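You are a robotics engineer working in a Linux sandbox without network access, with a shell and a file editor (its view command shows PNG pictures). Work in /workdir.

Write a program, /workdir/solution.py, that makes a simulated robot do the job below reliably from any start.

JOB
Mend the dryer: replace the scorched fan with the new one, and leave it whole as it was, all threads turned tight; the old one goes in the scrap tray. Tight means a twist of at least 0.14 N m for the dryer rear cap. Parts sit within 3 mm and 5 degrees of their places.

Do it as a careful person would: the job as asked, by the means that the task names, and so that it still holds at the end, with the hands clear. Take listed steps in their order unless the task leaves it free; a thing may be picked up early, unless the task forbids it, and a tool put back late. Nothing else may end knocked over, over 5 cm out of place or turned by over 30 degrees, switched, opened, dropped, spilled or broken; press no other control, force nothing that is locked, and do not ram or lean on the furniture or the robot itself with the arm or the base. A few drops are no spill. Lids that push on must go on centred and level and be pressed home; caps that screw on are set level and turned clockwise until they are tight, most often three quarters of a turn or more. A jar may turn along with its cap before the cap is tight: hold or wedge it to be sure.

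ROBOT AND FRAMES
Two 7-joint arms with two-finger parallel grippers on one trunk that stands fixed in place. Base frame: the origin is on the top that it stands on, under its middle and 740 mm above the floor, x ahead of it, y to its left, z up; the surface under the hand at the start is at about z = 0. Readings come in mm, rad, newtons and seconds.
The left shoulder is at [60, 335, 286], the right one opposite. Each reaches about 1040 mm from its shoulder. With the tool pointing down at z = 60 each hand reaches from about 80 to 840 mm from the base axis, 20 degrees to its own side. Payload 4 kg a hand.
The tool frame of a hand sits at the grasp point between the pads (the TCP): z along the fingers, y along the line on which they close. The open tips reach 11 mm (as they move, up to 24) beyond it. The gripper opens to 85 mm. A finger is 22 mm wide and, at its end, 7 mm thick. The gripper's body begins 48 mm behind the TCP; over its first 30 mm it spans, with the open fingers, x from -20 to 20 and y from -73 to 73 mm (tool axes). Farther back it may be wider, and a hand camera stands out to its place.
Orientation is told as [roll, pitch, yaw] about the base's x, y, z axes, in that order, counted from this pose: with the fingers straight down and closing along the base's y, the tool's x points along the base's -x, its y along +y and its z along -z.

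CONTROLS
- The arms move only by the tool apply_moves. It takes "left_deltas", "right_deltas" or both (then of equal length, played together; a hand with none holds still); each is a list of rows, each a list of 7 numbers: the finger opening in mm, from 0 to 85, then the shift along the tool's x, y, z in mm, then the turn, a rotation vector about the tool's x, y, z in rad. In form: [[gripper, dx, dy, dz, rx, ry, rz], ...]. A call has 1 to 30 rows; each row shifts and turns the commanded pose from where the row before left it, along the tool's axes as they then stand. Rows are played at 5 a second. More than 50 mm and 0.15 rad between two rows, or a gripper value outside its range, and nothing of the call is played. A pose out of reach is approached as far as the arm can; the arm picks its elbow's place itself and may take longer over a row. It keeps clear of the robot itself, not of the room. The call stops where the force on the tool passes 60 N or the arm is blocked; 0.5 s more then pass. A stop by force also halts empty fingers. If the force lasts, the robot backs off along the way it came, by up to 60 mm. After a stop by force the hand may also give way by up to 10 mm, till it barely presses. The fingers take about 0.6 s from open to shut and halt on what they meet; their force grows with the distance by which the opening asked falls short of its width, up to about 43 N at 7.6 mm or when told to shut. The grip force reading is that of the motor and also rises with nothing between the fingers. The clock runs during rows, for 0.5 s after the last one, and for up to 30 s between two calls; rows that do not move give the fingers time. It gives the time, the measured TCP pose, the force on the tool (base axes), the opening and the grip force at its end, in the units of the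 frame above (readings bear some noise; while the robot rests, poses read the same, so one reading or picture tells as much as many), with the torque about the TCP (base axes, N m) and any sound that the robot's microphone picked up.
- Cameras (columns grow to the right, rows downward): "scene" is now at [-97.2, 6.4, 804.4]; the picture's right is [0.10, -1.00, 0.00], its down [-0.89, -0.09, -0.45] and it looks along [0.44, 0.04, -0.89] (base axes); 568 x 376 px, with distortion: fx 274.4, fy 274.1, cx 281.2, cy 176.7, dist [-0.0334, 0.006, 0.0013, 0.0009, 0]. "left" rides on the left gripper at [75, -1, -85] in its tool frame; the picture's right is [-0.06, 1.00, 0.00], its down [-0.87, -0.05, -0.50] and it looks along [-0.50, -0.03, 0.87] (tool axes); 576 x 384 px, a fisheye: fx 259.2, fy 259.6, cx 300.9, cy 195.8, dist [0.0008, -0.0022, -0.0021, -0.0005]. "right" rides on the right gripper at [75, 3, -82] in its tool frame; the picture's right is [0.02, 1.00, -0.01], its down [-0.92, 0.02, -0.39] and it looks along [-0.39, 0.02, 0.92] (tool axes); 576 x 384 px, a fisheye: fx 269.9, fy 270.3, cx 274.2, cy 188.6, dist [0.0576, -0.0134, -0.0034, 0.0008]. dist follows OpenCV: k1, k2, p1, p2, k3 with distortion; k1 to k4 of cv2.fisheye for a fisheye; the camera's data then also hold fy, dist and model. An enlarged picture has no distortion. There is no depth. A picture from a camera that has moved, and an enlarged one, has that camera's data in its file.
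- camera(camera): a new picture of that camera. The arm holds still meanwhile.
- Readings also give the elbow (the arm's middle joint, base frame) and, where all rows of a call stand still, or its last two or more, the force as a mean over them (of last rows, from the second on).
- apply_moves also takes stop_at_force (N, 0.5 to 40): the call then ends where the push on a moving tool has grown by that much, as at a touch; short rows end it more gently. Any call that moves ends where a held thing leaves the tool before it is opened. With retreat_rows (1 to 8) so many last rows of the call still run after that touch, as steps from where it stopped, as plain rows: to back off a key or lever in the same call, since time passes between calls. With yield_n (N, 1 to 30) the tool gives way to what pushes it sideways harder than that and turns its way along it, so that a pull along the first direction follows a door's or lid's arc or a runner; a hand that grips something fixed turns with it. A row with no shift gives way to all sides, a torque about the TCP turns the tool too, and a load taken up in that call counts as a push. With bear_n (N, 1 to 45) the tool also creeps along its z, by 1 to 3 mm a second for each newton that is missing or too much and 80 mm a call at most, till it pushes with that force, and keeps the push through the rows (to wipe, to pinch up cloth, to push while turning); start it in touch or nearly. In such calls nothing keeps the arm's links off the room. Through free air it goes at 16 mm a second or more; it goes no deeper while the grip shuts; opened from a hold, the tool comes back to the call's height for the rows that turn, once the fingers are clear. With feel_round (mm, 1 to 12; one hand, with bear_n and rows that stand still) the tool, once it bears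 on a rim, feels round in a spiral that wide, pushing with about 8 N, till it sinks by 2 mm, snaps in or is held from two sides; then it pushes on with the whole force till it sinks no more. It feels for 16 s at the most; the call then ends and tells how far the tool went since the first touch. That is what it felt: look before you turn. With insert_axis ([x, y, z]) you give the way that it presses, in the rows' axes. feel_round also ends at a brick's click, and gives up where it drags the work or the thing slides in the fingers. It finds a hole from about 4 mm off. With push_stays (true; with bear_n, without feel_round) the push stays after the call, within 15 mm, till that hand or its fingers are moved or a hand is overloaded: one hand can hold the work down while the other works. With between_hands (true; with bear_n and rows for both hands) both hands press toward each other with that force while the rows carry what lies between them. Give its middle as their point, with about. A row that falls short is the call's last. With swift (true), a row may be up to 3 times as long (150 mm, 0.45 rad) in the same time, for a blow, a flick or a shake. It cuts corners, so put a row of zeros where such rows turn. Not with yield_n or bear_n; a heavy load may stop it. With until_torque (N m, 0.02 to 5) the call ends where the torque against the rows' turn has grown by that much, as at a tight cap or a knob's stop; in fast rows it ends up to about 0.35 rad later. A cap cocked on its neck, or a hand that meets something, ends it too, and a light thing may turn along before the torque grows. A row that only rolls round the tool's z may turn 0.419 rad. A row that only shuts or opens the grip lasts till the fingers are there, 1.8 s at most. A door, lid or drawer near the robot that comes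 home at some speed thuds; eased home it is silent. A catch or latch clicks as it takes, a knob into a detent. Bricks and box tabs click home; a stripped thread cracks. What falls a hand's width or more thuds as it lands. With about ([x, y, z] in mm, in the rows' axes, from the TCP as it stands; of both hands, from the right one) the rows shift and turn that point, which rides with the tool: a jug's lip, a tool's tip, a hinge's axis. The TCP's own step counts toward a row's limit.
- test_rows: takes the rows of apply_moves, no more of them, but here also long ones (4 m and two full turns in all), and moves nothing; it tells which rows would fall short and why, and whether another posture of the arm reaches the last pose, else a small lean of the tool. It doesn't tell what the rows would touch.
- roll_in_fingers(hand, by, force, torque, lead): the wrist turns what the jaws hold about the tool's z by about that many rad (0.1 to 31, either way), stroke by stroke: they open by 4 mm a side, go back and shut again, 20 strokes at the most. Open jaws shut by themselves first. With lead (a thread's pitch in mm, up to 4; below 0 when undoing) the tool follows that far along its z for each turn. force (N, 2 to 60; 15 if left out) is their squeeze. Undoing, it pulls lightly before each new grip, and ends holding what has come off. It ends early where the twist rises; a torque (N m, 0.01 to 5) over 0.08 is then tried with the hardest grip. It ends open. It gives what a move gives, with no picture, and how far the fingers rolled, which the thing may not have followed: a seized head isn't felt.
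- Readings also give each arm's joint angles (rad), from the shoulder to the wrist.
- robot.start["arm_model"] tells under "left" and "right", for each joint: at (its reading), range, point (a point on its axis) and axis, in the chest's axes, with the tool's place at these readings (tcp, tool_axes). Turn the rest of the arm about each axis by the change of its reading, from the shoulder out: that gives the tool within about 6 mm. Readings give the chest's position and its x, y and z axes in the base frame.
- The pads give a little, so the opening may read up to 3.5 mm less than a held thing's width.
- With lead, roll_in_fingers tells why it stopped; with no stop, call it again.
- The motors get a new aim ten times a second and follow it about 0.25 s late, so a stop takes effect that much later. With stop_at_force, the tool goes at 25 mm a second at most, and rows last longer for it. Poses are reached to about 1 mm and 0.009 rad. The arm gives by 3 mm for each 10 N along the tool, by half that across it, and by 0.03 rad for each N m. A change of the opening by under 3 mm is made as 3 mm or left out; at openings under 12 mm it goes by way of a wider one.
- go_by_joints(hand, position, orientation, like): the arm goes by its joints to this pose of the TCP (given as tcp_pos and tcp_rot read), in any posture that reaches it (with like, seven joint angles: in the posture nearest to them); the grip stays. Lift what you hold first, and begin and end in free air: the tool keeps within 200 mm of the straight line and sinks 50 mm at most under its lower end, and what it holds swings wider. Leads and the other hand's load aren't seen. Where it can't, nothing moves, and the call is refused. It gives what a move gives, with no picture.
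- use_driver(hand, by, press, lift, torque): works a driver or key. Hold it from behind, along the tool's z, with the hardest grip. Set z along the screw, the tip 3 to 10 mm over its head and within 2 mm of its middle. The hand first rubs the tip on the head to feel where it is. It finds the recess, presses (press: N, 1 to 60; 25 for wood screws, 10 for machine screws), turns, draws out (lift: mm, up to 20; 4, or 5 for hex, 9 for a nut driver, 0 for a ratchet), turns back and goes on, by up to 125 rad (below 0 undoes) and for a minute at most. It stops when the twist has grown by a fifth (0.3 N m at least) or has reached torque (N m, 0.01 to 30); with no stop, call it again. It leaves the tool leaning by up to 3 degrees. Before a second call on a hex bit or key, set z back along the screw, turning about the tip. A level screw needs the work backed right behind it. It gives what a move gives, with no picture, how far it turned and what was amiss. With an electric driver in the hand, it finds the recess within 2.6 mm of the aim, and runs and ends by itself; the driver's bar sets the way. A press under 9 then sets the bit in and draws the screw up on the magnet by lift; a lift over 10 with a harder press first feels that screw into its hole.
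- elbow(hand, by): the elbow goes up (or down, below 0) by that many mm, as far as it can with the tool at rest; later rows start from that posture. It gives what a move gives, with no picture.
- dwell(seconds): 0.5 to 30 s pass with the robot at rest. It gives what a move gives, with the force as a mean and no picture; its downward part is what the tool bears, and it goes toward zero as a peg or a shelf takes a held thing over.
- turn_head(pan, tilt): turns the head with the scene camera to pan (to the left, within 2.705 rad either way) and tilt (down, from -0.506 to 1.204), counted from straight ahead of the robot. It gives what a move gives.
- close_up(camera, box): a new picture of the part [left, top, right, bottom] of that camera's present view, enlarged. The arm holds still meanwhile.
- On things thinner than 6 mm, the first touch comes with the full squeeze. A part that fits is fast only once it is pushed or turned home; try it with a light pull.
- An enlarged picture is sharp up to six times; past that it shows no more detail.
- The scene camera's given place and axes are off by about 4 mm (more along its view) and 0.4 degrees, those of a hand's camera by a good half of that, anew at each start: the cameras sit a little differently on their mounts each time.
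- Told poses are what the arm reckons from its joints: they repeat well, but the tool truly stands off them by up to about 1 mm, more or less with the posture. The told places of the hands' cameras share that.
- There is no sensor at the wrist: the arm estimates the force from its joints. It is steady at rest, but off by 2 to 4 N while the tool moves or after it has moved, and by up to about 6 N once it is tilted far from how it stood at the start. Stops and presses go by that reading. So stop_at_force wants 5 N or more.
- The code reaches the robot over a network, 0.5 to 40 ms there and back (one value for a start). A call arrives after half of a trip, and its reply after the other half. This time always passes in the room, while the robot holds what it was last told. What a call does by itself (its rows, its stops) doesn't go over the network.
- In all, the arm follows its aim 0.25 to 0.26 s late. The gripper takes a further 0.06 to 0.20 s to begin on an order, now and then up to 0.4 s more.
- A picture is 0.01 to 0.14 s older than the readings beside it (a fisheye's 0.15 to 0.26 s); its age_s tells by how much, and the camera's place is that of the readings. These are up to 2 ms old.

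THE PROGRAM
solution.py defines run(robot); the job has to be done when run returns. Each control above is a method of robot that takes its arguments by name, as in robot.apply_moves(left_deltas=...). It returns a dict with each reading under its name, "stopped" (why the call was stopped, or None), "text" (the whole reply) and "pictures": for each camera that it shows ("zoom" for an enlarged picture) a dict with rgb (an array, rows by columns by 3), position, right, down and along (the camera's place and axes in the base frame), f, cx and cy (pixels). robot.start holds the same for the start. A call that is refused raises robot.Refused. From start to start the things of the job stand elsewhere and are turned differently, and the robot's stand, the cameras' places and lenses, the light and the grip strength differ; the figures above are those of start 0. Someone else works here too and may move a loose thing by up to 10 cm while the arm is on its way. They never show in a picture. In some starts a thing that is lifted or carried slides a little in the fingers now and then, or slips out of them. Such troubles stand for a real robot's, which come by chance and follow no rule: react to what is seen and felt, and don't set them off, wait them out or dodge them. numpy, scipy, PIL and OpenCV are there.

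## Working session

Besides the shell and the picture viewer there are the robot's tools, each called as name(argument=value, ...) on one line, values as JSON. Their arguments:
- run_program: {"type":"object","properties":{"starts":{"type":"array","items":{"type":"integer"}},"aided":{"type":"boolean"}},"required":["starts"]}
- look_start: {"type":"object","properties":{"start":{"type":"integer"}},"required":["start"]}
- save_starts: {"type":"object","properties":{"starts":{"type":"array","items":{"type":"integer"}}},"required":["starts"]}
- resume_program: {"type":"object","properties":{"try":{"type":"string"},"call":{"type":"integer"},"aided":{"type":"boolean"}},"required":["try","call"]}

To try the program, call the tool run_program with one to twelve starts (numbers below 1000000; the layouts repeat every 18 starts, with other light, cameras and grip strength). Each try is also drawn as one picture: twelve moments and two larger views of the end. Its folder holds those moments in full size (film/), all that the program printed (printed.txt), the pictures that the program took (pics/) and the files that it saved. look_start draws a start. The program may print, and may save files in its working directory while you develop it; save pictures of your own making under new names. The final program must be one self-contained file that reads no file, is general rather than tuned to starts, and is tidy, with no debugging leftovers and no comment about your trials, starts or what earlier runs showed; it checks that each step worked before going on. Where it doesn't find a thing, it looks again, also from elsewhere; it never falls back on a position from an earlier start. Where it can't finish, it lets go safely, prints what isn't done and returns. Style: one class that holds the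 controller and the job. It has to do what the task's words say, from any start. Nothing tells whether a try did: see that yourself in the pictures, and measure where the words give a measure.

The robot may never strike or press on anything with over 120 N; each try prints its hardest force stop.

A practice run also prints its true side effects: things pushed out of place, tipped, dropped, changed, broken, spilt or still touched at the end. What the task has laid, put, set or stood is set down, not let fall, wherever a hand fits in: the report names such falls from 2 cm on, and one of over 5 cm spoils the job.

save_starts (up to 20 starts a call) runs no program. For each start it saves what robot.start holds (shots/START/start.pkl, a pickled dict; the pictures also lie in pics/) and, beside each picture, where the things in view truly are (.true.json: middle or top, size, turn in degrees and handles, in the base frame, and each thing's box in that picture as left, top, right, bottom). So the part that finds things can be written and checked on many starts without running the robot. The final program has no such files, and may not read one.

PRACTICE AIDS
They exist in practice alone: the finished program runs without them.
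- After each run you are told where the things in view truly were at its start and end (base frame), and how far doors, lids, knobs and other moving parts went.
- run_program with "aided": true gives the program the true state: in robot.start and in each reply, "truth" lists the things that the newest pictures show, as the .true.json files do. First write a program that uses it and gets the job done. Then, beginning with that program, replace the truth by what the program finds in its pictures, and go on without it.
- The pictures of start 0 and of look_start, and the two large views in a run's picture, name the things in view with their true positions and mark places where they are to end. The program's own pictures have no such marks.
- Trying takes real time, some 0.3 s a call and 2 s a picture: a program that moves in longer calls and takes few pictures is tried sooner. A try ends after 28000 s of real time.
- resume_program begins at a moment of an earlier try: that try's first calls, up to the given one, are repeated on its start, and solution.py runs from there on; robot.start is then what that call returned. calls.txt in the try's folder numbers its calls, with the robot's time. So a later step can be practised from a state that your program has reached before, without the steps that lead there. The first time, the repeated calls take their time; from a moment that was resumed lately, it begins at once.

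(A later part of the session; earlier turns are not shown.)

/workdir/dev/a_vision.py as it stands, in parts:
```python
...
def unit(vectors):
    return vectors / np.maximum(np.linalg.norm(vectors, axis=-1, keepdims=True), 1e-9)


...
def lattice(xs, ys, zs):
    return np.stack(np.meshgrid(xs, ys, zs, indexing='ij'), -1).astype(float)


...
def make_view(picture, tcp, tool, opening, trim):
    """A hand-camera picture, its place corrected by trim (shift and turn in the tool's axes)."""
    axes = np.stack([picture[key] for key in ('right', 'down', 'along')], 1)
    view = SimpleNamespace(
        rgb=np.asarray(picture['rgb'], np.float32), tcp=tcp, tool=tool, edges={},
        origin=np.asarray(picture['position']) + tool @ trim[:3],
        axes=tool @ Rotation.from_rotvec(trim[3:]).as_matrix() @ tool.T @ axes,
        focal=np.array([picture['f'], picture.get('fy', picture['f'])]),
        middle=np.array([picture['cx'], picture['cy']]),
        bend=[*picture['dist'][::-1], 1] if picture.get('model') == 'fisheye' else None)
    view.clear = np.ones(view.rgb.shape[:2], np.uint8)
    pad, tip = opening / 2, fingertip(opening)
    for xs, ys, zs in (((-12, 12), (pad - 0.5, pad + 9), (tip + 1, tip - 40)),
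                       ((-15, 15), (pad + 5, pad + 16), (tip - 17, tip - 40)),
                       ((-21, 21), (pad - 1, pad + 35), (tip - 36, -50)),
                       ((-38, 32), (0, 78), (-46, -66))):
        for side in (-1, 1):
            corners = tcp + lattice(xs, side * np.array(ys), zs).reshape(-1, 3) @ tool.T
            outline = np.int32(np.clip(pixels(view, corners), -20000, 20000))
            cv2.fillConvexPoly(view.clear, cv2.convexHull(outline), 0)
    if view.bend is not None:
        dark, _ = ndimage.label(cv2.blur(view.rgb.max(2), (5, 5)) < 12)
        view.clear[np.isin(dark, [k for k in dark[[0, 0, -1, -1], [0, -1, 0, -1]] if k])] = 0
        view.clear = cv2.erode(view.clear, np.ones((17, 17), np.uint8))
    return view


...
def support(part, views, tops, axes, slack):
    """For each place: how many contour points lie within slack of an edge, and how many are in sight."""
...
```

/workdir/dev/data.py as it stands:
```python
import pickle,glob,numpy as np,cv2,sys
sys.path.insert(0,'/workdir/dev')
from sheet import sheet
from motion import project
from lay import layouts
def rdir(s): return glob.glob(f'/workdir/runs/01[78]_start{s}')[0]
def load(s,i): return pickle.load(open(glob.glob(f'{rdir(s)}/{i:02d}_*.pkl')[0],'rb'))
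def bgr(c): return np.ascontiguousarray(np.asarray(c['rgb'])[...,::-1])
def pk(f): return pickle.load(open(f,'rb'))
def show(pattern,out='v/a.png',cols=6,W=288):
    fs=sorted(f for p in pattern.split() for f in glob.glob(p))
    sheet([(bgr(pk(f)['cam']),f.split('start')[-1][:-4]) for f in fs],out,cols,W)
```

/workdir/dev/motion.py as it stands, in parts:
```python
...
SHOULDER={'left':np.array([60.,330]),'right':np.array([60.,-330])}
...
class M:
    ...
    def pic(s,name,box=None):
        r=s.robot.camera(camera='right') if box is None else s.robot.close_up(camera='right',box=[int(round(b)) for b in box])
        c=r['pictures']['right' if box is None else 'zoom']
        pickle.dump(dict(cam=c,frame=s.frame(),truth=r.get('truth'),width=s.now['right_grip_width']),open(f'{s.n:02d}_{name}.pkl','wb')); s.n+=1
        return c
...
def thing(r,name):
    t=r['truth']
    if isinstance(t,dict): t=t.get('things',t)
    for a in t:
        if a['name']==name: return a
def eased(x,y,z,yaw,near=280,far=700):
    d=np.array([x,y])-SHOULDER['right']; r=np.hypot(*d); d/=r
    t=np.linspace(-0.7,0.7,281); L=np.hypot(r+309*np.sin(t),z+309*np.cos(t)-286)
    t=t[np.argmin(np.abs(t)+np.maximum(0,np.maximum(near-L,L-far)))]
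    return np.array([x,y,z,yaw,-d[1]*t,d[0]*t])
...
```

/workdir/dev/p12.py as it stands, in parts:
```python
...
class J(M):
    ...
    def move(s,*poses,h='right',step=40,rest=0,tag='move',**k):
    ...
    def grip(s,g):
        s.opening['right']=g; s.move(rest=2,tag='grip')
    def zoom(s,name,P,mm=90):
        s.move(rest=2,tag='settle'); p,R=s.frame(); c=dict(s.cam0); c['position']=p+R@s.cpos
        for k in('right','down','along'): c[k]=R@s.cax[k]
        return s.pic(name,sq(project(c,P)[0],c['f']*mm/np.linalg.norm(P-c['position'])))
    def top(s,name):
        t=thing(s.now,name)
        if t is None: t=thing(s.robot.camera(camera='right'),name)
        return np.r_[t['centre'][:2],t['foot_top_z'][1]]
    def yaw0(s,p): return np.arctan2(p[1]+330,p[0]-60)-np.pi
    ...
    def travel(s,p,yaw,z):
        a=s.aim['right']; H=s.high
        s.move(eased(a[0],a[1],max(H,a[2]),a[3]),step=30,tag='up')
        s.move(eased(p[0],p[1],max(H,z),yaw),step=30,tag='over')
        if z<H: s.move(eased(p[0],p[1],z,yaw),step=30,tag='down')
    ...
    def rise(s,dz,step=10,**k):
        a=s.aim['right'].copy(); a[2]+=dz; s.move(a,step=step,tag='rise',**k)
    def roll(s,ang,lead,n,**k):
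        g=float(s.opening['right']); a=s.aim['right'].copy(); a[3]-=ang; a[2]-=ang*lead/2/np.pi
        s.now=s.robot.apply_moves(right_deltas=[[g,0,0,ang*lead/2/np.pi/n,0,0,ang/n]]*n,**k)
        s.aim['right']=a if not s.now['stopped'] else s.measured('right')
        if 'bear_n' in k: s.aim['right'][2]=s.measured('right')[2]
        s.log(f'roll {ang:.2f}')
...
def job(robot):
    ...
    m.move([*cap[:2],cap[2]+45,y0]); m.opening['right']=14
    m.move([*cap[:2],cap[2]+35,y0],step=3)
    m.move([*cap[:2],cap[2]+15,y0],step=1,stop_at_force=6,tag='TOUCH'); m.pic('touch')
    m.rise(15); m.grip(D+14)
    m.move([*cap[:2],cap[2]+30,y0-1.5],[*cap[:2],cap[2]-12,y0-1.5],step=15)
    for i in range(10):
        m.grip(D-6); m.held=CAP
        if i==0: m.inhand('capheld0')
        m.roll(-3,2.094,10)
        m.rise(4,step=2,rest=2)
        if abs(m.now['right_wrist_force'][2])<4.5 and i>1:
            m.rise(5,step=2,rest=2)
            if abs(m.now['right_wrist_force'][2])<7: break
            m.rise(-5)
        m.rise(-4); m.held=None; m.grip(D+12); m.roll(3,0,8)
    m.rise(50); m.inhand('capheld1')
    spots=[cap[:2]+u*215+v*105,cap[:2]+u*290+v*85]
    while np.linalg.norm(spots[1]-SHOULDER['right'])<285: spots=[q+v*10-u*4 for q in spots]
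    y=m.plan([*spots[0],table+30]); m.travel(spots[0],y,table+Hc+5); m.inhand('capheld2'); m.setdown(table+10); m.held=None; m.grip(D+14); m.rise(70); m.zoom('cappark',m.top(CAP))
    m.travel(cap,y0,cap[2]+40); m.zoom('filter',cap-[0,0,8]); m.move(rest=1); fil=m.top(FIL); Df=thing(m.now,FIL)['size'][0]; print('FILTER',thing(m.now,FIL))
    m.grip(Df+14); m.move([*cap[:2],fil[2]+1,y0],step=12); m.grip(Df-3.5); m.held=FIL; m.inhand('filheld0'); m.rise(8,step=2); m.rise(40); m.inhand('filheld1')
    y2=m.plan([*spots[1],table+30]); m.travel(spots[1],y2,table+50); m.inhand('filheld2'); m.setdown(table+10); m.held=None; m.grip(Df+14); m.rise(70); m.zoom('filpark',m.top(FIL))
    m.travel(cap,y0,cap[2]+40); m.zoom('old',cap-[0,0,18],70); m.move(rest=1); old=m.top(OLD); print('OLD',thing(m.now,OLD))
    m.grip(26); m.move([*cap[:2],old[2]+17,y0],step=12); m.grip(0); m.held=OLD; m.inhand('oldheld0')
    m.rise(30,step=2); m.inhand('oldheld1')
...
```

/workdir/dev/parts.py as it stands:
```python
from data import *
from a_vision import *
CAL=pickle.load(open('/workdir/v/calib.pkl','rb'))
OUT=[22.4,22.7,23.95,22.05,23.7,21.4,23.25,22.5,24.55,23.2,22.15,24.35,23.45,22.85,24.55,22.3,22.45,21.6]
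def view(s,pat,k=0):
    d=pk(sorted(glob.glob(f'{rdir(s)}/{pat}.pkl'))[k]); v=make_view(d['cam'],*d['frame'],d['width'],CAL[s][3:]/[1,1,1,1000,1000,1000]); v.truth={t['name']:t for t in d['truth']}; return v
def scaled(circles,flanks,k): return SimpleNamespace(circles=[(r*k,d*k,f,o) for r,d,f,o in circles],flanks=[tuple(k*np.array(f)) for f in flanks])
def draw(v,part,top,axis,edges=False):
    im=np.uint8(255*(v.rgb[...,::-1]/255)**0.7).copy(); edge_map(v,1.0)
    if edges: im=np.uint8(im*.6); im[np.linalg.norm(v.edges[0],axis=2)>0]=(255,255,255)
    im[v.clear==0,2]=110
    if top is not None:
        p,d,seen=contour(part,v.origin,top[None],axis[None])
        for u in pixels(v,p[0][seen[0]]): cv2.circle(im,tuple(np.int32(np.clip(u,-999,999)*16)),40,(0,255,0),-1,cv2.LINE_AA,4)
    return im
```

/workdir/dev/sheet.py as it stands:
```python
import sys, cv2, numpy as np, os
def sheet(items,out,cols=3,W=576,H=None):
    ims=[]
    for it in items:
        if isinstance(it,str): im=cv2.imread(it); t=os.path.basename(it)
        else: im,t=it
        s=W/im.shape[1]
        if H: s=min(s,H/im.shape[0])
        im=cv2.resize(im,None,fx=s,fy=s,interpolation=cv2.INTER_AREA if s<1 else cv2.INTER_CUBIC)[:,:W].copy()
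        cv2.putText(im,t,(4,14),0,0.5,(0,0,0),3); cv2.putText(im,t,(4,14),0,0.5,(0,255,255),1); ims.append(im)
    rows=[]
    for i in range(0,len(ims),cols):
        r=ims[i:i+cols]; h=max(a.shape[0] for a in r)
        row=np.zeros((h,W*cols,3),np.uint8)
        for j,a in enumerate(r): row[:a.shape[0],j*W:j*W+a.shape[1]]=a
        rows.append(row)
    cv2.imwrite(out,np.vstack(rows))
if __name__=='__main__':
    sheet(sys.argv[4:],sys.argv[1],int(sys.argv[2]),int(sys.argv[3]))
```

View /workdir/v/a.png

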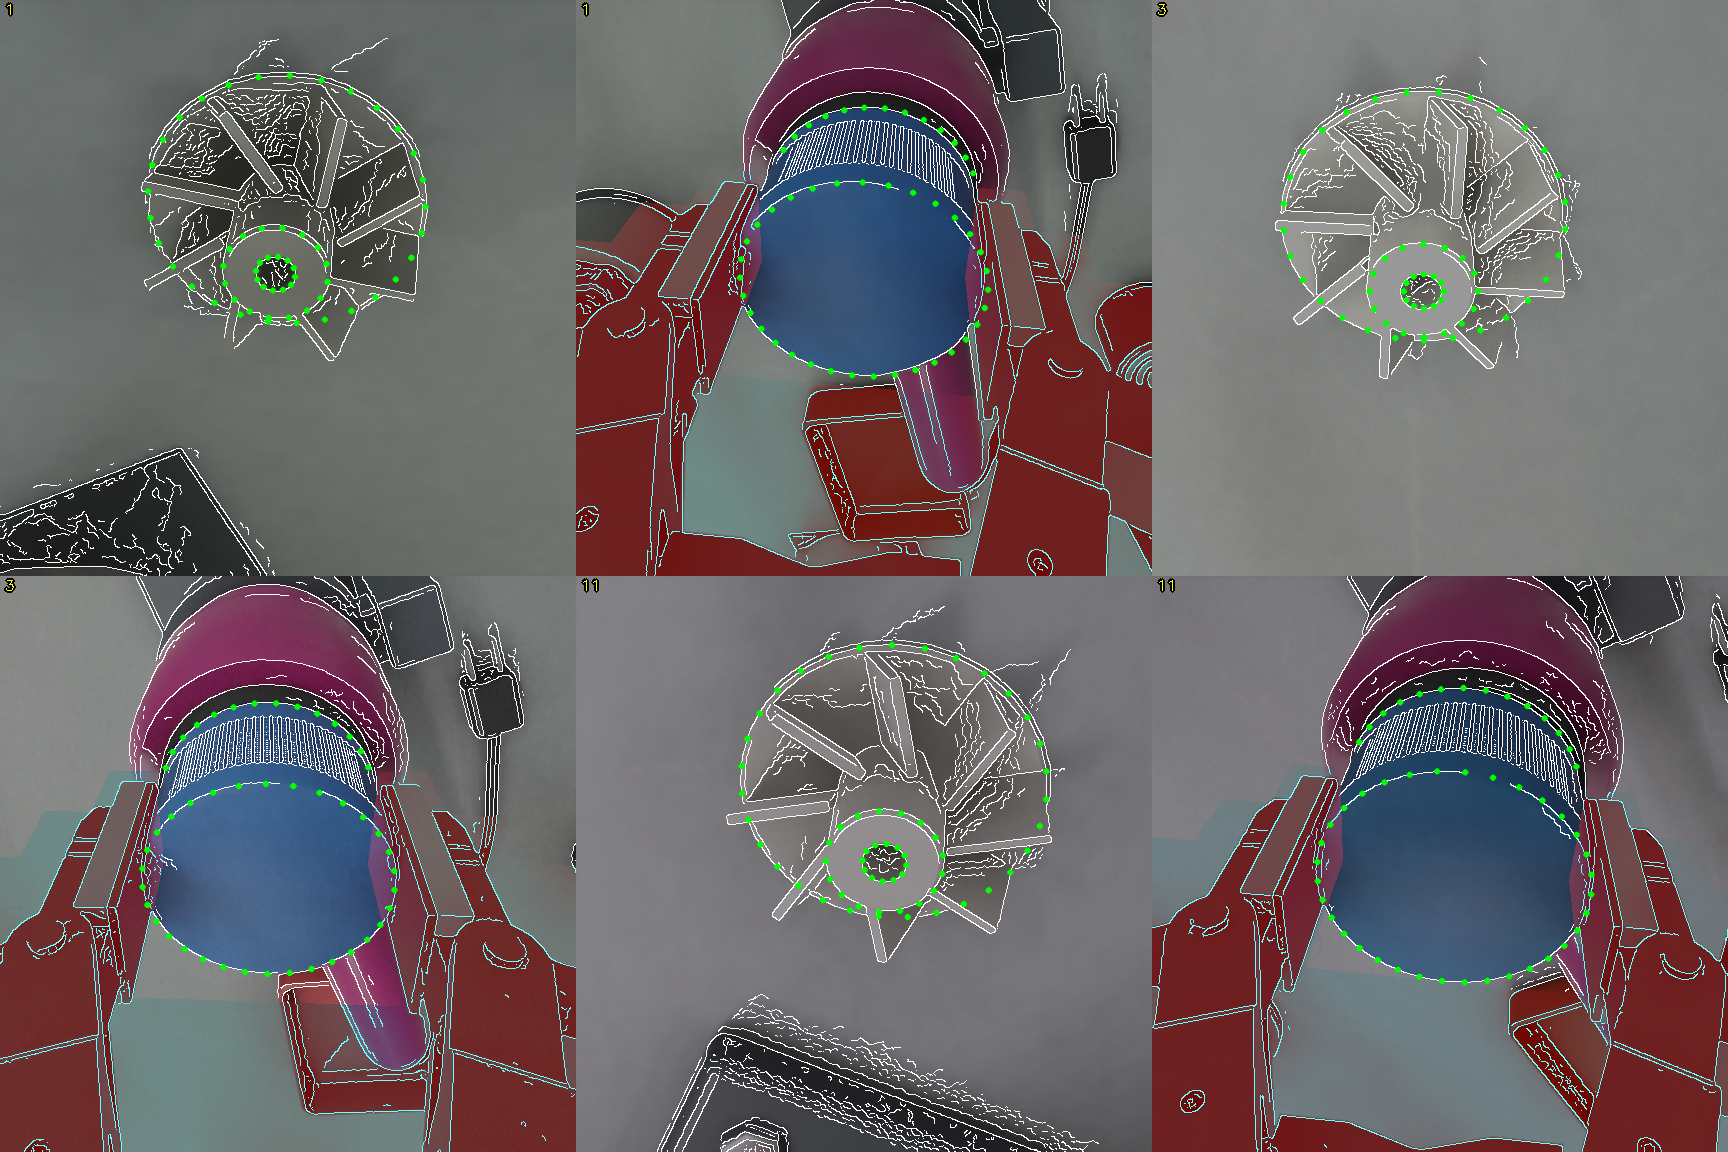

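```bash
cd /workdir && grep -E "^22[0-9]" runs/018_start10/printed.txt | grep -o "in hand.*" | head -3; python3 - <<'E'
s=open('dev/p12.py').read()
head=s[:s.index("    spots=[cap[:2]+u*215")].replace("m.roll(-3,2.094,10)","m.roll(-3,3.35,16); m.rise(-0.6)").replace("m.roll(3,0,8)","m.roll(3,0,16)")
head+='''    rng=np.random.default_rng(int(abs(robot.start['right_tcp_pos'][0]*10)))
    def drop(name,spot,tag):
        yy=m.yaw0(spot); m.travel(spot,yy,m.high); t=rng.choice([0.05,0.3,0.5,0.6]); d=spot-SHOULDER['right']; d/=np.linalg.norm(d)
        m.move([*spot,rng.uniform(130,230),yy,d[0]*t*.7+d[1]*t*.4,d[1]*t*.7-d[0]*t*.4],step=20); m.grip(85); m.move(rest=15); m.held=None
        m.move(eased(*spot,330,yy),rest=3); c=m.pic(tag+'wide'); m.move(rest=1); th=thing(m.now,name); print('DROP',t,th)
        if th is None: return
        p=np.array(th['centre']); m.zoom(tag+'far',p+[*rng.uniform(-60,60,2),0],260)
        if p[2]<-30 or np.linalg.norm(p[:2]-spot)>130: return
        for q in (-1.5,0,1.5):
            m.move(eased(*p[:2],200,m.yaw0(p)+q),step=20); m.zoom(tag+'near',p,110)
        m.move(eased(*spot,330,yy))
    drop(CAP,cap[:2]+u*290+v*60,'cap')
    m.travel(cap,y0,cap[2]+40); m.zoom('filter',cap-[0,0,8]); m.move(rest=1); fil=m.top(FIL); Df=thing(m.now,FIL)['size'][0]
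    m.grip(Df+14); m.move([*cap[:2],fil[2]+1,y0],step=12); m.grip(Df-3.5); m.held=FIL; m.rise(8,step=2); m.rise(40)
    drop(FIL,cap[:2]+u*220+v*110,'fil')
    m.travel(cap,y0,cap[2]+40); m.zoom('old',cap-[0,0,18],70); m.move(rest=1); old=m.top(OLD)
    m.grip(26); m.move([*cap[:2],old[2]+17,y0],step=12); m.grip(0); m.held=OLD; m.rise(30,step=2)
    drop(OLD,cap[:2]+u*260+v*20,'old')
'''
open('dev/p14.py','w').write(head)
E
cat dev/motion.py > solution.py; sed -n '1,7p' dev/p11.py >> solution.py; cat dev/p14.py >> solution.py
```

```text
in hand [-55.8 -41.1 250.5] tilt 174
in hand [-54.8 -41.5 207.8] tilt 174
in hand [-55.2 -41.5 208.2] tilt 174
```

run_program(starts=[3,5,8,10,11,13,0], aided=true)

```text
start 3: the program ran to its end; ended at 205 s after 145 calls; force stops 0; side effects: none; picture: runs/020_start3/film.png
truly, at the start (base frame, mm): new fan middle [260.0, 313.0, 4.0], turned -155.0 degrees; dryer rear cap middle [347.0, 173.0, 160.0], turned 24.0 degrees; scrap tray top [262.0, -104.0, -2.0], turned -111.0 degrees; dryer repair leaflet middle [579.0, 433.0, 128.0], turned -91.0 degrees; scrap tray middle [262.0, -104.0, 8.0], turned -111.0 degrees
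truly, at the end (base frame, mm): dryer filter middle [582.0, -34.0, 9.0], turned -57.0 degrees; new fan middle [260.0, 313.0, 4.0], turned -155.0 degrees; dryer rear cap middle [650.0, 216.0, 25.0], turned -140.0 degrees; scorched fan middle [368.0, -76.0, 4.0], turned -115.0 degrees; scrap tray top [262.0, -104.0, -2.0], turned -111.0 degrees; scrap tray middle [262.0, -104.0, 8.0], turned -111.0 degrees; comb nozzle box middle [563.0, -245.0, 43.0], turned -146.0 degrees

start 5: the program ran to its end; ended at 214 s after 151 calls; force stops 0; side effects: mend fan old was dropped, not set down; picture: runs/020_start5/film.png
truly, at the start (base frame, mm): new fan middle [209.0, 254.0, 8.0], turned -76.0 degrees; dryer rear cap middle [286.0, 139.0, 162.0], turned -52.0 degrees; scrap tray top [195.0, -137.0, 2.0], turned -87.0 degrees; dryer repair leaflet middle [496.0, 461.0, 133.0], turned -107.0 degrees
truly, at the end (base frame, mm): dryer filter middle [377.0, -151.0, 21.0], turned 56.0 degrees; new fan middle [209.0, 254.0, 8.0], turned -76.0 degrees; dryer rear cap middle [443.0, -75.0, 26.0], turned -123.0 degrees; scorched fan middle [215.0, -162.0, 13.0], turned -140.0 degrees; scrap tray top [195.0, -137.0, 2.0], turned -87.0 degrees; scrap tray middle [195.0, -137.0, 12.0], turned -87.0 degrees; comb nozzle box middle [440.0, -361.0, 45.0], turned -157.0 degrees

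start 8: the program ran to its end; ended at 212 s after 146 calls; force stops 0; side effects: mend fan old was dropped, not set down; picture: runs/020_start8/film.png
truly, at the start (base frame, mm): new fan middle [176.0, 302.0, 8.0], turned -58.0 degrees; dryer rear cap middle [206.0, 140.0, 182.0], turned -96.0 degrees; scrap tray top [123.0, -158.0, 2.0], turned -95.0 degrees; dryer repair leaflet middle [458.0, 303.0, 141.0], turned -103.0 degrees
truly, at the end (base frame, mm):

start 10: the program ran to its end; ended at 206 s after 140 calls; force stops 0; side effects: mend fan old was dropped, not set down; picture: runs/020_start10/film.png
truly, at the start (base frame, mm): new fan middle [154.0, 109.0, 2.0], turned -133.0 degrees; dryer rear cap middle [204.0, 205.0, 158.0], turned -82.0 degrees; scrap tray top [188.0, -84.0, -4.0], turned -79.0 degrees; dryer repair leaflet middle [285.0, 555.0, 130.0], turned -92.0 degrees; comb nozzle box middle [541.0, -142.0, 45.0], turned -101.0 degrees; scrap tray middle [188.0, -84.0, 6.0], turned -79.0 degrees
truly, at the end (base frame, mm): dryer filter middle [563.0, 160.0, 16.0], turned 20.0 degrees; new fan middle [154.0, 109.0, 2.0], turned -133.0 degrees; dryer rear cap middle [529.0, 95.0, 13.0], turned -161.0 degrees; scorched fan middle [343.0, -11.0, 2.0], turned 78.0 degrees; scrap tray top [188.0, -84.0, -4.0], turned -79.0 degrees; scrap tray middle [188.0, -84.0, 6.0], turned -79.0 degrees; comb nozzle box middle [541.0, -142.0, 45.0], turned -101.0 degrees

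start 11: the program crashed; ended at 128 s after 90 calls; force stops 0; side effects: none; picture: runs/020_start11/film.png
truly, at the start (base frame, mm): new fan middle [222.0, 340.0, 1.0], turned 43.0 degrees; dryer rear cap middle [283.0, 235.0, 174.0], turned 101.0 degrees; scrap tray top [274.0, -81.0, -5.0], turned -78.0 degrees; dryer repair leaflet middle [494.0, 451.0, 120.0], turned -80.0 degrees; scrap tray middle [274.0, -81.0, 5.0], turned -78.0 degrees; comb nozzle box middle [620.0, -168.0, 16.0], turned -64.0 degrees
truly, at the end (base frame, mm): 













































































































































































































































































































































































































































































































































































































































































































































































































































































































































































































































































































































































































































































































































































































































































































































































































































































































































































































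Traceback (most recent call last):
  File "solution.py", line 138, in run
    try: job(robot)
         ~~~^^^^^^^
  File "solution.py", line 188, in job
    m.travel(cap,y0,cap[2]+40); m.zoom('filter',cap-[0,0,8]); m.move(rest=1); fil=m.top(FIL); Df=thing(m.now,FIL)['size'][0]
                                                                                  ~~~~~^^^^^
  File "solution.py", line 112, in top
    return np.r_[t['centre'][:2],t['foot_top_z'][1]]
                 ~^^^^^^^^^^
TypeError: 'NoneType' object is not subscriptable

start 13: the program ran to its end; ended at 220 s after 152 calls; force stops 0; side effects: mend fan old was dropped, not set down; picture: runs/020_start13/film.png
truly, at the start (base frame, mm): new fan middle [217.0, 108.0, 3.0], turned 32.0 degrees; dryer rear cap middle [312.0, 147.0, 164.0], turned 46.0 degrees; scrap tray top [222.0, -160.0, -3.0], turned -107.0 degrees; dryer repair leaflet middle [462.0, 441.0, 136.0], turned -82.0 degrees; scrap tray middle [222.0, -160.0, 6.0], turned -107.0 degrees
truly, at the end (base frame, mm): dryer filter middle [479.0, 52.0, 8.0], turned -94.0 degrees; new fan middle [217.0, 108.0, 3.0], turned 32.0 degrees; dryer rear cap middle [547.0, -96.0, 14.0], turned -54.0 degrees; scorched fan middle [361.0, -97.0, 3.0], turned -133.0 degrees; scrap tray top [222.0, -160.0, -3.0], turned -107.0 degrees; scrap tray middle [222.0, -160.0, 6.0], turned -107.0 degrees; comb nozzle box middle [636.0, -295.0, 45.0], turned -115.0 degrees

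start 0: the program ran to its end; ended at 206 s after 144 calls; force stops 0; side effects: mend fan old was dropped, not set down; picture: runs/020_start0/film.png
truly, at the start (base frame, mm): new fan middle [89.0, 195.0, 10.0], turned 41.0 degrees; dryer rear cap middle [190.0, 160.0, 169.0], turned -154.0 degrees; scrap tray top [96.0, -143.0, 4.0], turned -101.0 degrees; dryer repair leaflet middle [406.0, 378.0, 131.0], turned -89.0 degrees
truly, at the end (base frame, mm): dryer filter middle [341.0, -43.0, 14.0], turned -142.0 degrees; new fan middle [89.0, 195.0, 10.0], turned 41.0 degrees; dryer rear cap middle [434.0, -22.0, 21.0], turned 4.0 degrees; scorched fan middle [227.0, -84.0, 10.0], turned -104.0 degrees; scrap tray top [96.0, -143.0, 4.0], turned -101.0 degrees; scrap tray middle [96.0, -143.0, 13.0], turned -101.0 degrees; comb nozzle box middle [386.0, -278.0, 37.0], turned 151.0 degrees; diffuser nozzle box middle [383.0, -425.0, 75.0], turned -63.0 degrees
```

```bash
cd /workdir && grep DROP runs/020*/printed.txt | sed "s/runs.020_start//; s/.printed.txt:DROP//; s/'//g; s/name: //; s/\.0//g"; python3 -c "
import sys; sys.path.insert(0,'dev')
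from data import *
fs=[f for i,f in enumerate(sorted(glob.glob('runs/020*/*near.pkl'))) if i%3!=1]
show(' '.join(fs),cols=9,W=195)
"
```

```text
0 0.3 {dryer rear cap, centre: [434, -22, 21], size: [57, 57, 42], yaw: 4, tilt: 180, foot_top_z: [0, 42]}
0 0.5 {dryer filter, centre: [341, -43, 14], size: [47, 47, 29], yaw: -142, tilt: 0, foot_top_z: [0, 29]}
0 05 {scorched fan, centre: [227, -84, 10], size: [40, 40, 19], yaw: -104, tilt: 0, foot_top_z: [0, 19]}
10 05 {dryer rear cap, centre: [529, 95, 13], size: [57, 57, 42], yaw: -161, tilt: 180, foot_top_z: [-7, 34]}
10 05 {dryer filter, centre: [563, 160, 16], size: [47, 47, 29], yaw: 20, tilt: 90, foot_top_z: [-15, 47]}
10 0.6 {scorched fan, centre: [343, -11, 2], size: [39, 39, 19], yaw: 78, tilt: 0, foot_top_z: [-7, 12]}
11 05 None
13 0.6 {dryer rear cap, centre: [547, -96, 14], size: [59, 59, 43], yaw: -54, tilt: 180, foot_top_z: [-7, 36]}
13 05 {dryer filter, centre: [479, 52, 8], size: [48, 48, 30], yaw: -94, tilt: 0, foot_top_z: [-7, 23]}
13 05 {scorched fan, centre: [361, -97, 3], size: [40, 40, 20], yaw: -133, tilt: 0, foot_top_z: [-7, 13]}
3 0.3 {dryer rear cap, centre: [650, 216, 25], size: [57, 57, 41], yaw: -140, tilt: 97, foot_top_z: [-13, 63]}
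3 0.5 {dryer filter, centre: [582, -34, 9], size: [47, 47, 29], yaw: -57, tilt: 180, foot_top_z: [-6, 23]}
3 05 {scorched fan, centre: [368, -76, 4], size: [39, 39, 19], yaw: -115, tilt: 0, foot_top_z: [-6, 13]}
5 05 {dryer rear cap, centre: [411, -110, 26], size: [55, 55, 40], yaw: -134, tilt: 90, foot_top_z: [-11, 63]}
5 0.5 {dryer filter, centre: [377, -151, 21], size: [46, 46, 28], yaw: 56, tilt: 90, foot_top_z: [-7, 49]}
5 0.3 {scorched fan, centre: [215, -162, 13], size: [38, 38, 19], yaw: -140, tilt: 150, foot_top_z: [-7, 34]}
8 0.3 {dryer rear cap, centre: [322, -85, 21], size: [63, 63, 46], yaw: -49, tilt: 180, foot_top_z: [-2, 44]}
8 0.6 {dryer filter, centre: [256, -98, 14], size: [52, 52, 32], yaw: -85, tilt: 0, foot_top_z: [-2, 30]}
8 0.3 None
```

View /workdir/v/a.png

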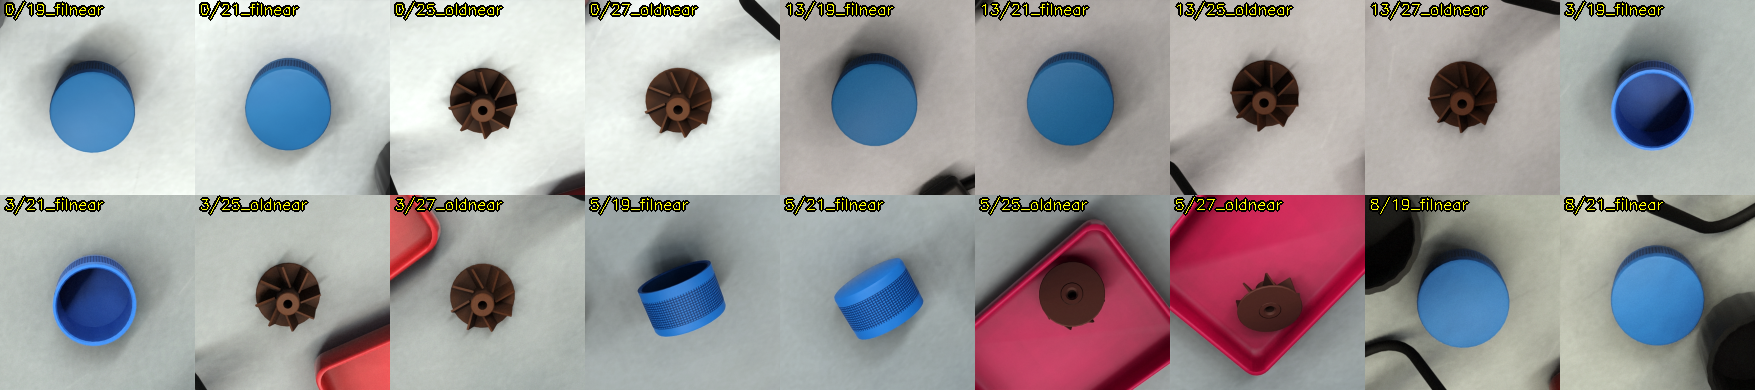

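```bash
cd /workdir && f(){ grep -v "^[0-9.]* settle" $1/printed.txt | sed -e 's/ T \[[^]]*\]//; s/ None None \[\]//; s/  */ /g; s/stopped in row.*got/STOP/; s/right hand out of reach[^]]*/OOR/; s/the commanded pose.*one//' ; }; f runs/020_start11 | grep -B9 -A3 DROP | cut -c1-190; python3 -c "
import sys; sys.path.insert(0,'dev')
from data import *
show('runs/020_start11/1[345]*.pkl runs/020_start8/*oldwide.pkl runs/020_start3/*capwide.pkl runs/020_start[035]/*capfar.pkl',cols=4,W=400)
"
```

```text
106.3 rise e[-0.9 0. -1. ] [282.1, 235.0, 198.0] F [1.3, -0.4, -0.4] g 62.4 19.4 q [ 1.2 0.8 -0.1 1. 0.1 1.3 1.5] in hand [ 1.5 0.4 10. ] tilt 0
107.8 rise e[-0.5 0.1 0.3] [282.5, 235.1, 249.3] F [-0.9, -1.0, -0.5] g 62.4 18.9 q [ 1.2 0.8 -0.1 0.9 0.1 1.5 1.5] in hand [ 1.8 0.1 10.3] tilt 0
109.4 up e[-0.6 -0.5 -0.5] [282.4, 234.5, 271.5] F [0.0, 0.4, 0.4] g 62.4 19.6 q [ 1.2 0.8 -0.1 0.8 0.1 1.6 1.5] in hand [ 1.5 -0.2 10.5] tilt 0
112.9 over e[ 0.4 -0.7 -0.2] [392.8, -40.9, 271.8] F [0.6, -0.6, 0.1] g 62.4 19.4 q [ 1. 0.4 0.4 1.6 -0.1 1.3 0.1] in hand [1.5 0.1 9.8] tilt 0
114.7 move e[-0.4 -0.2 -0.8] [392.0, -40.4, 170.9] F [-0.7, -0.5, 1.1] g 62.4 19.3 q [ 0.9 0.5 0.3 1.8 -0.2 0.9 0.2] in hand [ 1.5 -0.1 9.9] tilt 2
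115.8 grip e[-0.4 -0.1 -0.6] [392.0, -40.3, 171.1] F [-0.6, -0.7, 1.3] g 85.2 0.1 q [ 0.9 0.5 0.3 1.8 -0.2 0.9 0.2] None thud [] in hand [ 178. -108.1 163.6] tilt 179
119.3 move e[-0.3 -0.1 -0.6] [392.1, -40.3, 171.1] F [-0.7, -0.7, 1.2] g 85.2 0.1 q [ 0.9 0.5 0.3 1.8 -0.2 0.9 0.2] ?
121.2 move e[-0.2 -0.2 0.3] [392.2, -40.4, 330.3] F [0.4, -0.4, 0.6] g 85.2 0.1 q [ 1. 0.3 0.4 1.4 -0.1 1.4 0.1] 
121.9 move e[-0.2 -0.2 0.1] [392.2, -40.4, 330.1] F [0.4, -0.4, 0.7] g 85.2 0.0 q [ 1. 0.3 0.4 1.4 -0.1 1.4 0.1] 
DROP 0.05 None
122.6 up e[-0.2 -0.2 0.2] [392.2, -40.4, 330.2] F [0.5, -0.5, 0.5] g 85.2 0.1 q [ 1. 0.3 0.4 1.4 -0.1 1.4 0.1] 
125.5 over e[-0.9 0.1 -1.4] [282.1, 235.1, 270.6] F [1.0, -0.6, 0.2] g 85.2 0.1 q [ 1.3 0.8 0.2 0.8 -0.1 1.6 0.1] 
126.4 down e[-1.5 0.1 -0.9] [281.5, 235.1, 236.1] F [0.4, -0.9, 1.5] g 85.2 0.0 q [ 1.3 0.8 0.2 0.9 -0.2 1.5 0.1] 
```

View /workdir/v/a.png

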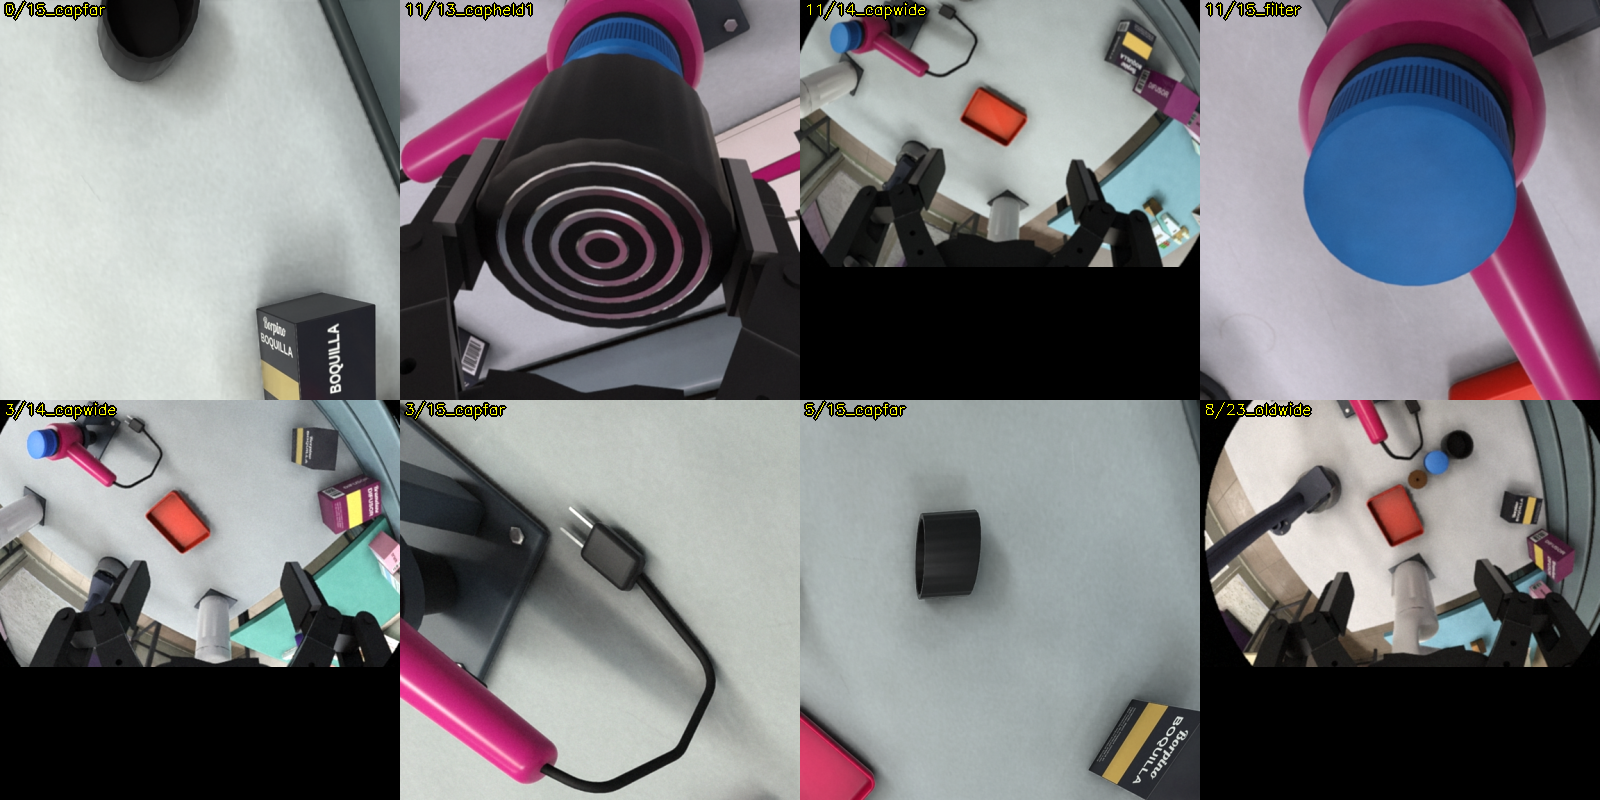

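```bash
cd /workdir && cat > dev/t5.py <<'E'
from parts import *
import re
for s in range(18):
    k=OUT[s]/22.35
    def tr(p,n,j=0):
        try: t=view(s,p,j).truth.get(n); return t['foot_top_z'][1] if t else None
        except IndexError: return None
    T=open(rdir(s)+'/printed.txt').read().split('CAPPARK')
    rolls=[l for l in T[-1].split('\n') if ' roll 3.00' in l]; tou=[l for l in T[-1].split('\n') if ' touch' in l]
    un=T[0].count('roll -3.00')
    print(s,'k %.3f'%k,'cap0 %.1f'%CAL[s][2],'fil',tr('17_*','dryer filter'),tr('*filon','dryer filter'),'fan',tr('22_*','scorched fan'),tr('*newon','new fan'),'capend',tr('*capon','dryer rear cap'),'un',un,'on',len(rolls),re.findall(r'row (\d+)',rolls[-1]),re.findall(r'T \[.*?, .*?, (.*?)\]',' '.join(rolls)))
E
python3 dev/t5.py
```

```text
0 k 1.002 cap0 189.7 fil 183.0 183.0 fan 178.0 19.0 capend 188.0 un 5 on 7 ['11'] ['0.09', '-0.02', '0.05', '-0.11', '-0.02', '0.02', '0.13']
1 k 1.016 cap0 193.5 fil 186.0 187.0 fan 181.0 181.0 capend 191.0 un 6 on 8 ['15'] ['-0.25', '-0.11', '0.02', '-0.01', '-0.19', '-0.15', '-0.21', '-0.3']
2 k 1.072 cap0 193.7 fil 189.0 24.0 fan 183.0 183.0 capend 194.0 un 6 on 6 ['13'] ['-0.12', '-0.12', '-0.08', '0.12', '-0.18', '0.03']
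3 k 0.987 cap0 180.3 fil 175.0 181.0 fan 169.0 169.0 capend 180.0 un 5 on 7 ['5'] ['-0.05', '-0.04', '0.0', '-0.06', '-0.08', '-0.09', '-0.24']
4 k 1.060 cap0 201.2 fil 194.0 31.0 fan 189.0 189.0 capend 200.0 un 6 on 8 ['3'] ['0.03', '-0.02', '0.08', '-0.07', '-0.01', '-0.07', '0.17', '-0.24']
5 k 0.957 cap0 181.9 fil 175.0 175.0 fan 170.0 170.0 capend 180.0 un 6 on 8 ['10'] ['-0.18', '-0.14', '-0.07', '0.06', '-0.2', '-0.26', '-0.19', '-0.31']
6 k 1.040 cap0 188.7 fil 183.0 24.0 fan 178.0 178.0 capend 189.0 un 8 on 8 ['3'] ['-0.07', '0.09', '0.07', '0.19', '0.0', '0.15', '0.1', '-0.23']
7 k 1.007 cap0 184.2 fil 179.0 180.0 fan 174.0 174.0 capend 184.0 un 6 on 6 ['14'] ['0.15', '0.1', '-0.1', '-0.08', '-0.05', '-0.11']
8 k 1.098 cap0 204.8 fil 199.0 199.0 fan 194.0 19.0 capend 205.0 un 7 on 7 ['10'] ['0.13', '0.11', '-0.03', '0.09', '0.04', '-0.07', '-0.01']
9 k 1.038 cap0 193.5 fil 189.0 189.0 fan 183.0 183.0 capend 42.0 un 6 on 2 ['2'] ['0.24', '-1.41']
10 k 0.991 cap0 178.6 fil 174.0 174.0 fan 169.0 15.0 capend 179.0 un 7 on 7 ['10'] ['0.0', '-0.02', '-0.1', '-0.03', '0.09', '0.21', '-0.06']
11 k 1.089 cap0 196.8 fil 190.0 190.0 fan 184.0 184.0 capend 196.0 un 5 on 6 ['13'] ['0.02', '0.03', '-0.1', '-0.09', '0.05', '-0.22']
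12 k 1.049 cap0 190.0 fil 185.0 185.0 fan 179.0 14.0 capend 190.0 un 6 on 7 ['10'] ['0.0', '-0.04', '0.09', '0.0', '0.14', '0.09', '-0.21']
13 k 1.022 cap0 186.0 fil 180.0 181.0 fan 174.0 174.0 capend 185.0 un 6 on 6 ['15'] ['0.29', '0.32', '0.37', '0.28', '0.19', '0.06']
14 k 1.098 cap0 203.5 fil 198.0 198.0 fan 192.0 192.0 capend 204.0 un 7 on 7 ['14'] ['-0.1', '0.0', '0.04', '-0.07', '0.13', '0.05', '-0.23']
15 k 0.998 cap0 186.2 fil 180.0 196.0 fan 175.0 194.0 capend 239.0 un 5 on 10 [] ['0.03', '-0.11', '-0.15', '-0.06', '-0.12', '0.0', '-0.18', '-0.11', '-0.12', '-0.3']
16 k 1.004 cap0 184.6 fil 180.0 179.0 fan 174.0 174.0 capend 38.0 un 6 on 2 ['1'] ['0.18', '0.72']
17 k 0.966 cap0 179.0 fil 174.0 175.0 fan 169.0 169.0 capend 179.0 un 7 on 7 ['8'] ['0.06', '-0.01', '-0.07', '0.0', '-0.07', '0.01', '-0.12']
```

```bash
cd /workdir && python3 - <<'E'
s=open('dev/a_vision.py').read()
s=s.replace("((-21, 21), (pad - 1, pad + 35), (tip - 36, -50)),\n                       ((-38, 32), (0, 78), (-46, -66))):","((-20, 20), (pad + 2, pad + 35), (tip - 36, -50)),\n                       ((-30, 30), (0, 75), (-52, -66))):")
s+='''

def fit(part, views, tops, axes, shifts, turns=(), slack=1.5, tries=3):
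    """The best of the seeded places, refined along the given shifts of the top and turns of the axis."""
    def merit(tops, axes, slack):
        hits, counts = support(part, views, tops, axes, slack)
        return hits - 0.4 * counts

    axes = np.broadcast_to(axes, tops.shape)
    shifts, turns = np.reshape(shifts, (-1, 3)), np.reshape(turns, (-1, 3))
    merits, random, best = merit(tops, axes, slack), np.random.default_rng(0), None
    for _ in range(min(tries, len(tops))):
        top, axis = tops[merits.argmax()], axes[merits.argmax()]
        merits[(np.linalg.norm(tops - top, axis=1) < 3 * slack) & (axes @ axis > 0.9)] = -np.inf
        mean, spread = np.zeros(len(shifts) + len(turns)), np.eye(len(shifts) + len(turns))
        for width in np.geomspace(slack, 0.2, 12):
            steps = np.vstack([mean, random.multivariate_normal(mean, spread, 30 * len(mean))])
            new_axes = unit(axis + np.cross(steps[:, len(shifts):] @ turns, axis))
            new_tops = top + steps[:, :len(shifts)] @ shifts + (new_axes - axis) * part.height / 2
            elite = steps[np.argsort(-merit(new_tops, new_axes, width))[:len(steps) // 7]]
            spread = 0.4 * spread + 0.6 * (elite - mean).T @ (elite - mean) / len(elite)
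            mean = elite.mean(0)
        (hits,), (count,) = support(part, views, new_tops[:1], new_axes[:1], 0.35)
        if best is None or hits - 0.4 * count > best.merit:
            best = SimpleNamespace(top=new_tops[0], axis=new_axes[0], merit=hits - 0.4 * count,
                                   share=hits / max(count, 25 * len(views)))
    return best


def make_parts(size):
    """The cap, the filter and the two fans of a dryer of this relative size.

    A circle is (radius, depth under the top, the way its face looks, whether it is an outer rim),
    a flank is (radius, from depth, to depth), and the hull lists the circles that a part can rest on.
    """
    def part(name, circles, flanks, hull, **more):
        return SimpleNamespace(
            name=name, circles=[(r * size, d * size, f, rim) for r, d, f, rim in circles],
            flanks=size * np.array(flanks), hull=size * np.array(hull),
            radius=size * hull[-1][0], height=size * hull[-1][1], **more)

    rings = [(4.83 + 5.84 * i + side, 0, 1, False) for i in range(4) for side in (-1.03, 1.03)]
    fan = ([(2.55, 0, 1, False), (6.7, 0, 1, True), (19.8, 18.6, 1, True), (2.7, 19.4, -1, False), (19.8, 19.4, -1, False)],
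           [], [(6.8, 0), (19.8, 9), (19.8, 19.4)])
    return [
        part('cap', rings + [(28.4, 1.8, 1, True), (28.4, 41.8, -1, True), (26, 41.8, -1, False)], [(28.6, 4, 41)], [(28.6, 0), (28.6, 41.8)]),
        part('filter', [(22.95, 0.3, 1, True), (23.55, 29, -1, True), (21, 29, -1, False)], [(23.5, 2, 28)], [(23.5, 0), (23.5, 29.2)]),
        part('old fan', *fan),
        part('new fan', *fan)]
'''
open('dev/a_vision.py','w').write(s)
E
cat > dev/t6.py <<'E'
from parts import *
import time
NAMES=['dryer rear cap','dryer filter','scorched fan','new fan']
bad=[]
for pi,pats in enumerate([['*capheld%d'%i for i in range(5)],['*filheld%d'%i for i in range(5)],['*oldheld%d'%i for i in range(3)],['*newheld%d'%i for i in range(4)]]):
    E=[];t0=time.time()
    for s in range(18):
        part=make_parts(OUT[s]/22.35)[pi]
        for p in pats:
            v=view(s,p); t=v.truth.get(NAMES[pi])
            if t is None or np.linalg.norm(t['centre']-v.tcp)>34: continue
            X,Y,Z=v.tool.T
            tops=v.tcp+lattice(np.arange(-8,8.1,2),[0],np.arange(-26,26,2.) if pi<2 else np.arange(12,25,2.)).reshape(-1,3)@v.tool.T
            b=fit(part,[v],tops,-Z,[X,.3*Y,Z],[.02*Y],tries=2)
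            e=(b.top-b.axis*part.height/2-t['centre'])@v.tool; E.append([*e,np.degrees(b.axis@X),b.share])
            if np.abs(e).max()>1.6 or b.share<.5 or abs(E[-1][3])>3: bad.append((draw(v,part,b.top,b.axis,True),f'{s}{p} {np.round(E[-1],1)}'))
    E=np.array(E); print(NAMES[pi],len(E),'mean',E.mean(0).round(2),'sd',E.std(0).round(2),'min',E.min(0).round(2),'max',E.max(0).round(2),round((time.time()-t0)/len(E),2))
print(len(bad)); sheet(bad[::max(1,len(bad)//12)][:12],'v/a.png',4,430)
E
python3 dev/t6.py
```

```text
dryer rear cap 86 mean [ 0.24  0.07 -0.1  -0.46  0.9 ] sd [0.66 0.45 0.66 0.43 0.02] min [-2.33 -0.87 -1.19 -1.4   0.85] max [1.64 1.34 2.01 1.6  0.95] 0.26
dryer filter 84 mean [0.37 0.   0.57 0.24 0.93] sd [0.54 0.62 0.67 0.79 0.05] min [-1.21 -1.18 -0.88 -0.54  0.81] max [1.31 1.85 2.37 6.51 1.02] 0.17
scorched fan 53 mean [-0.35 -0.27  1.63 -1.65  0.78] sd [1.35 1.26 1.15 2.14 0.07] min [-1.93 -8.52 -2.95 -5.09  0.39] max [6.32 1.32 3.69 3.52 0.87] 0.17
new fan 58 mean [-0.88 -0.03  1.99 -1.49  0.72] sd [1.76 0.65 2.18 2.47 0.07] min [-4.3  -1.3  -5.35 -6.42  0.57] max [5.49 1.95 6.28 3.58 0.85] 0.17
105
```

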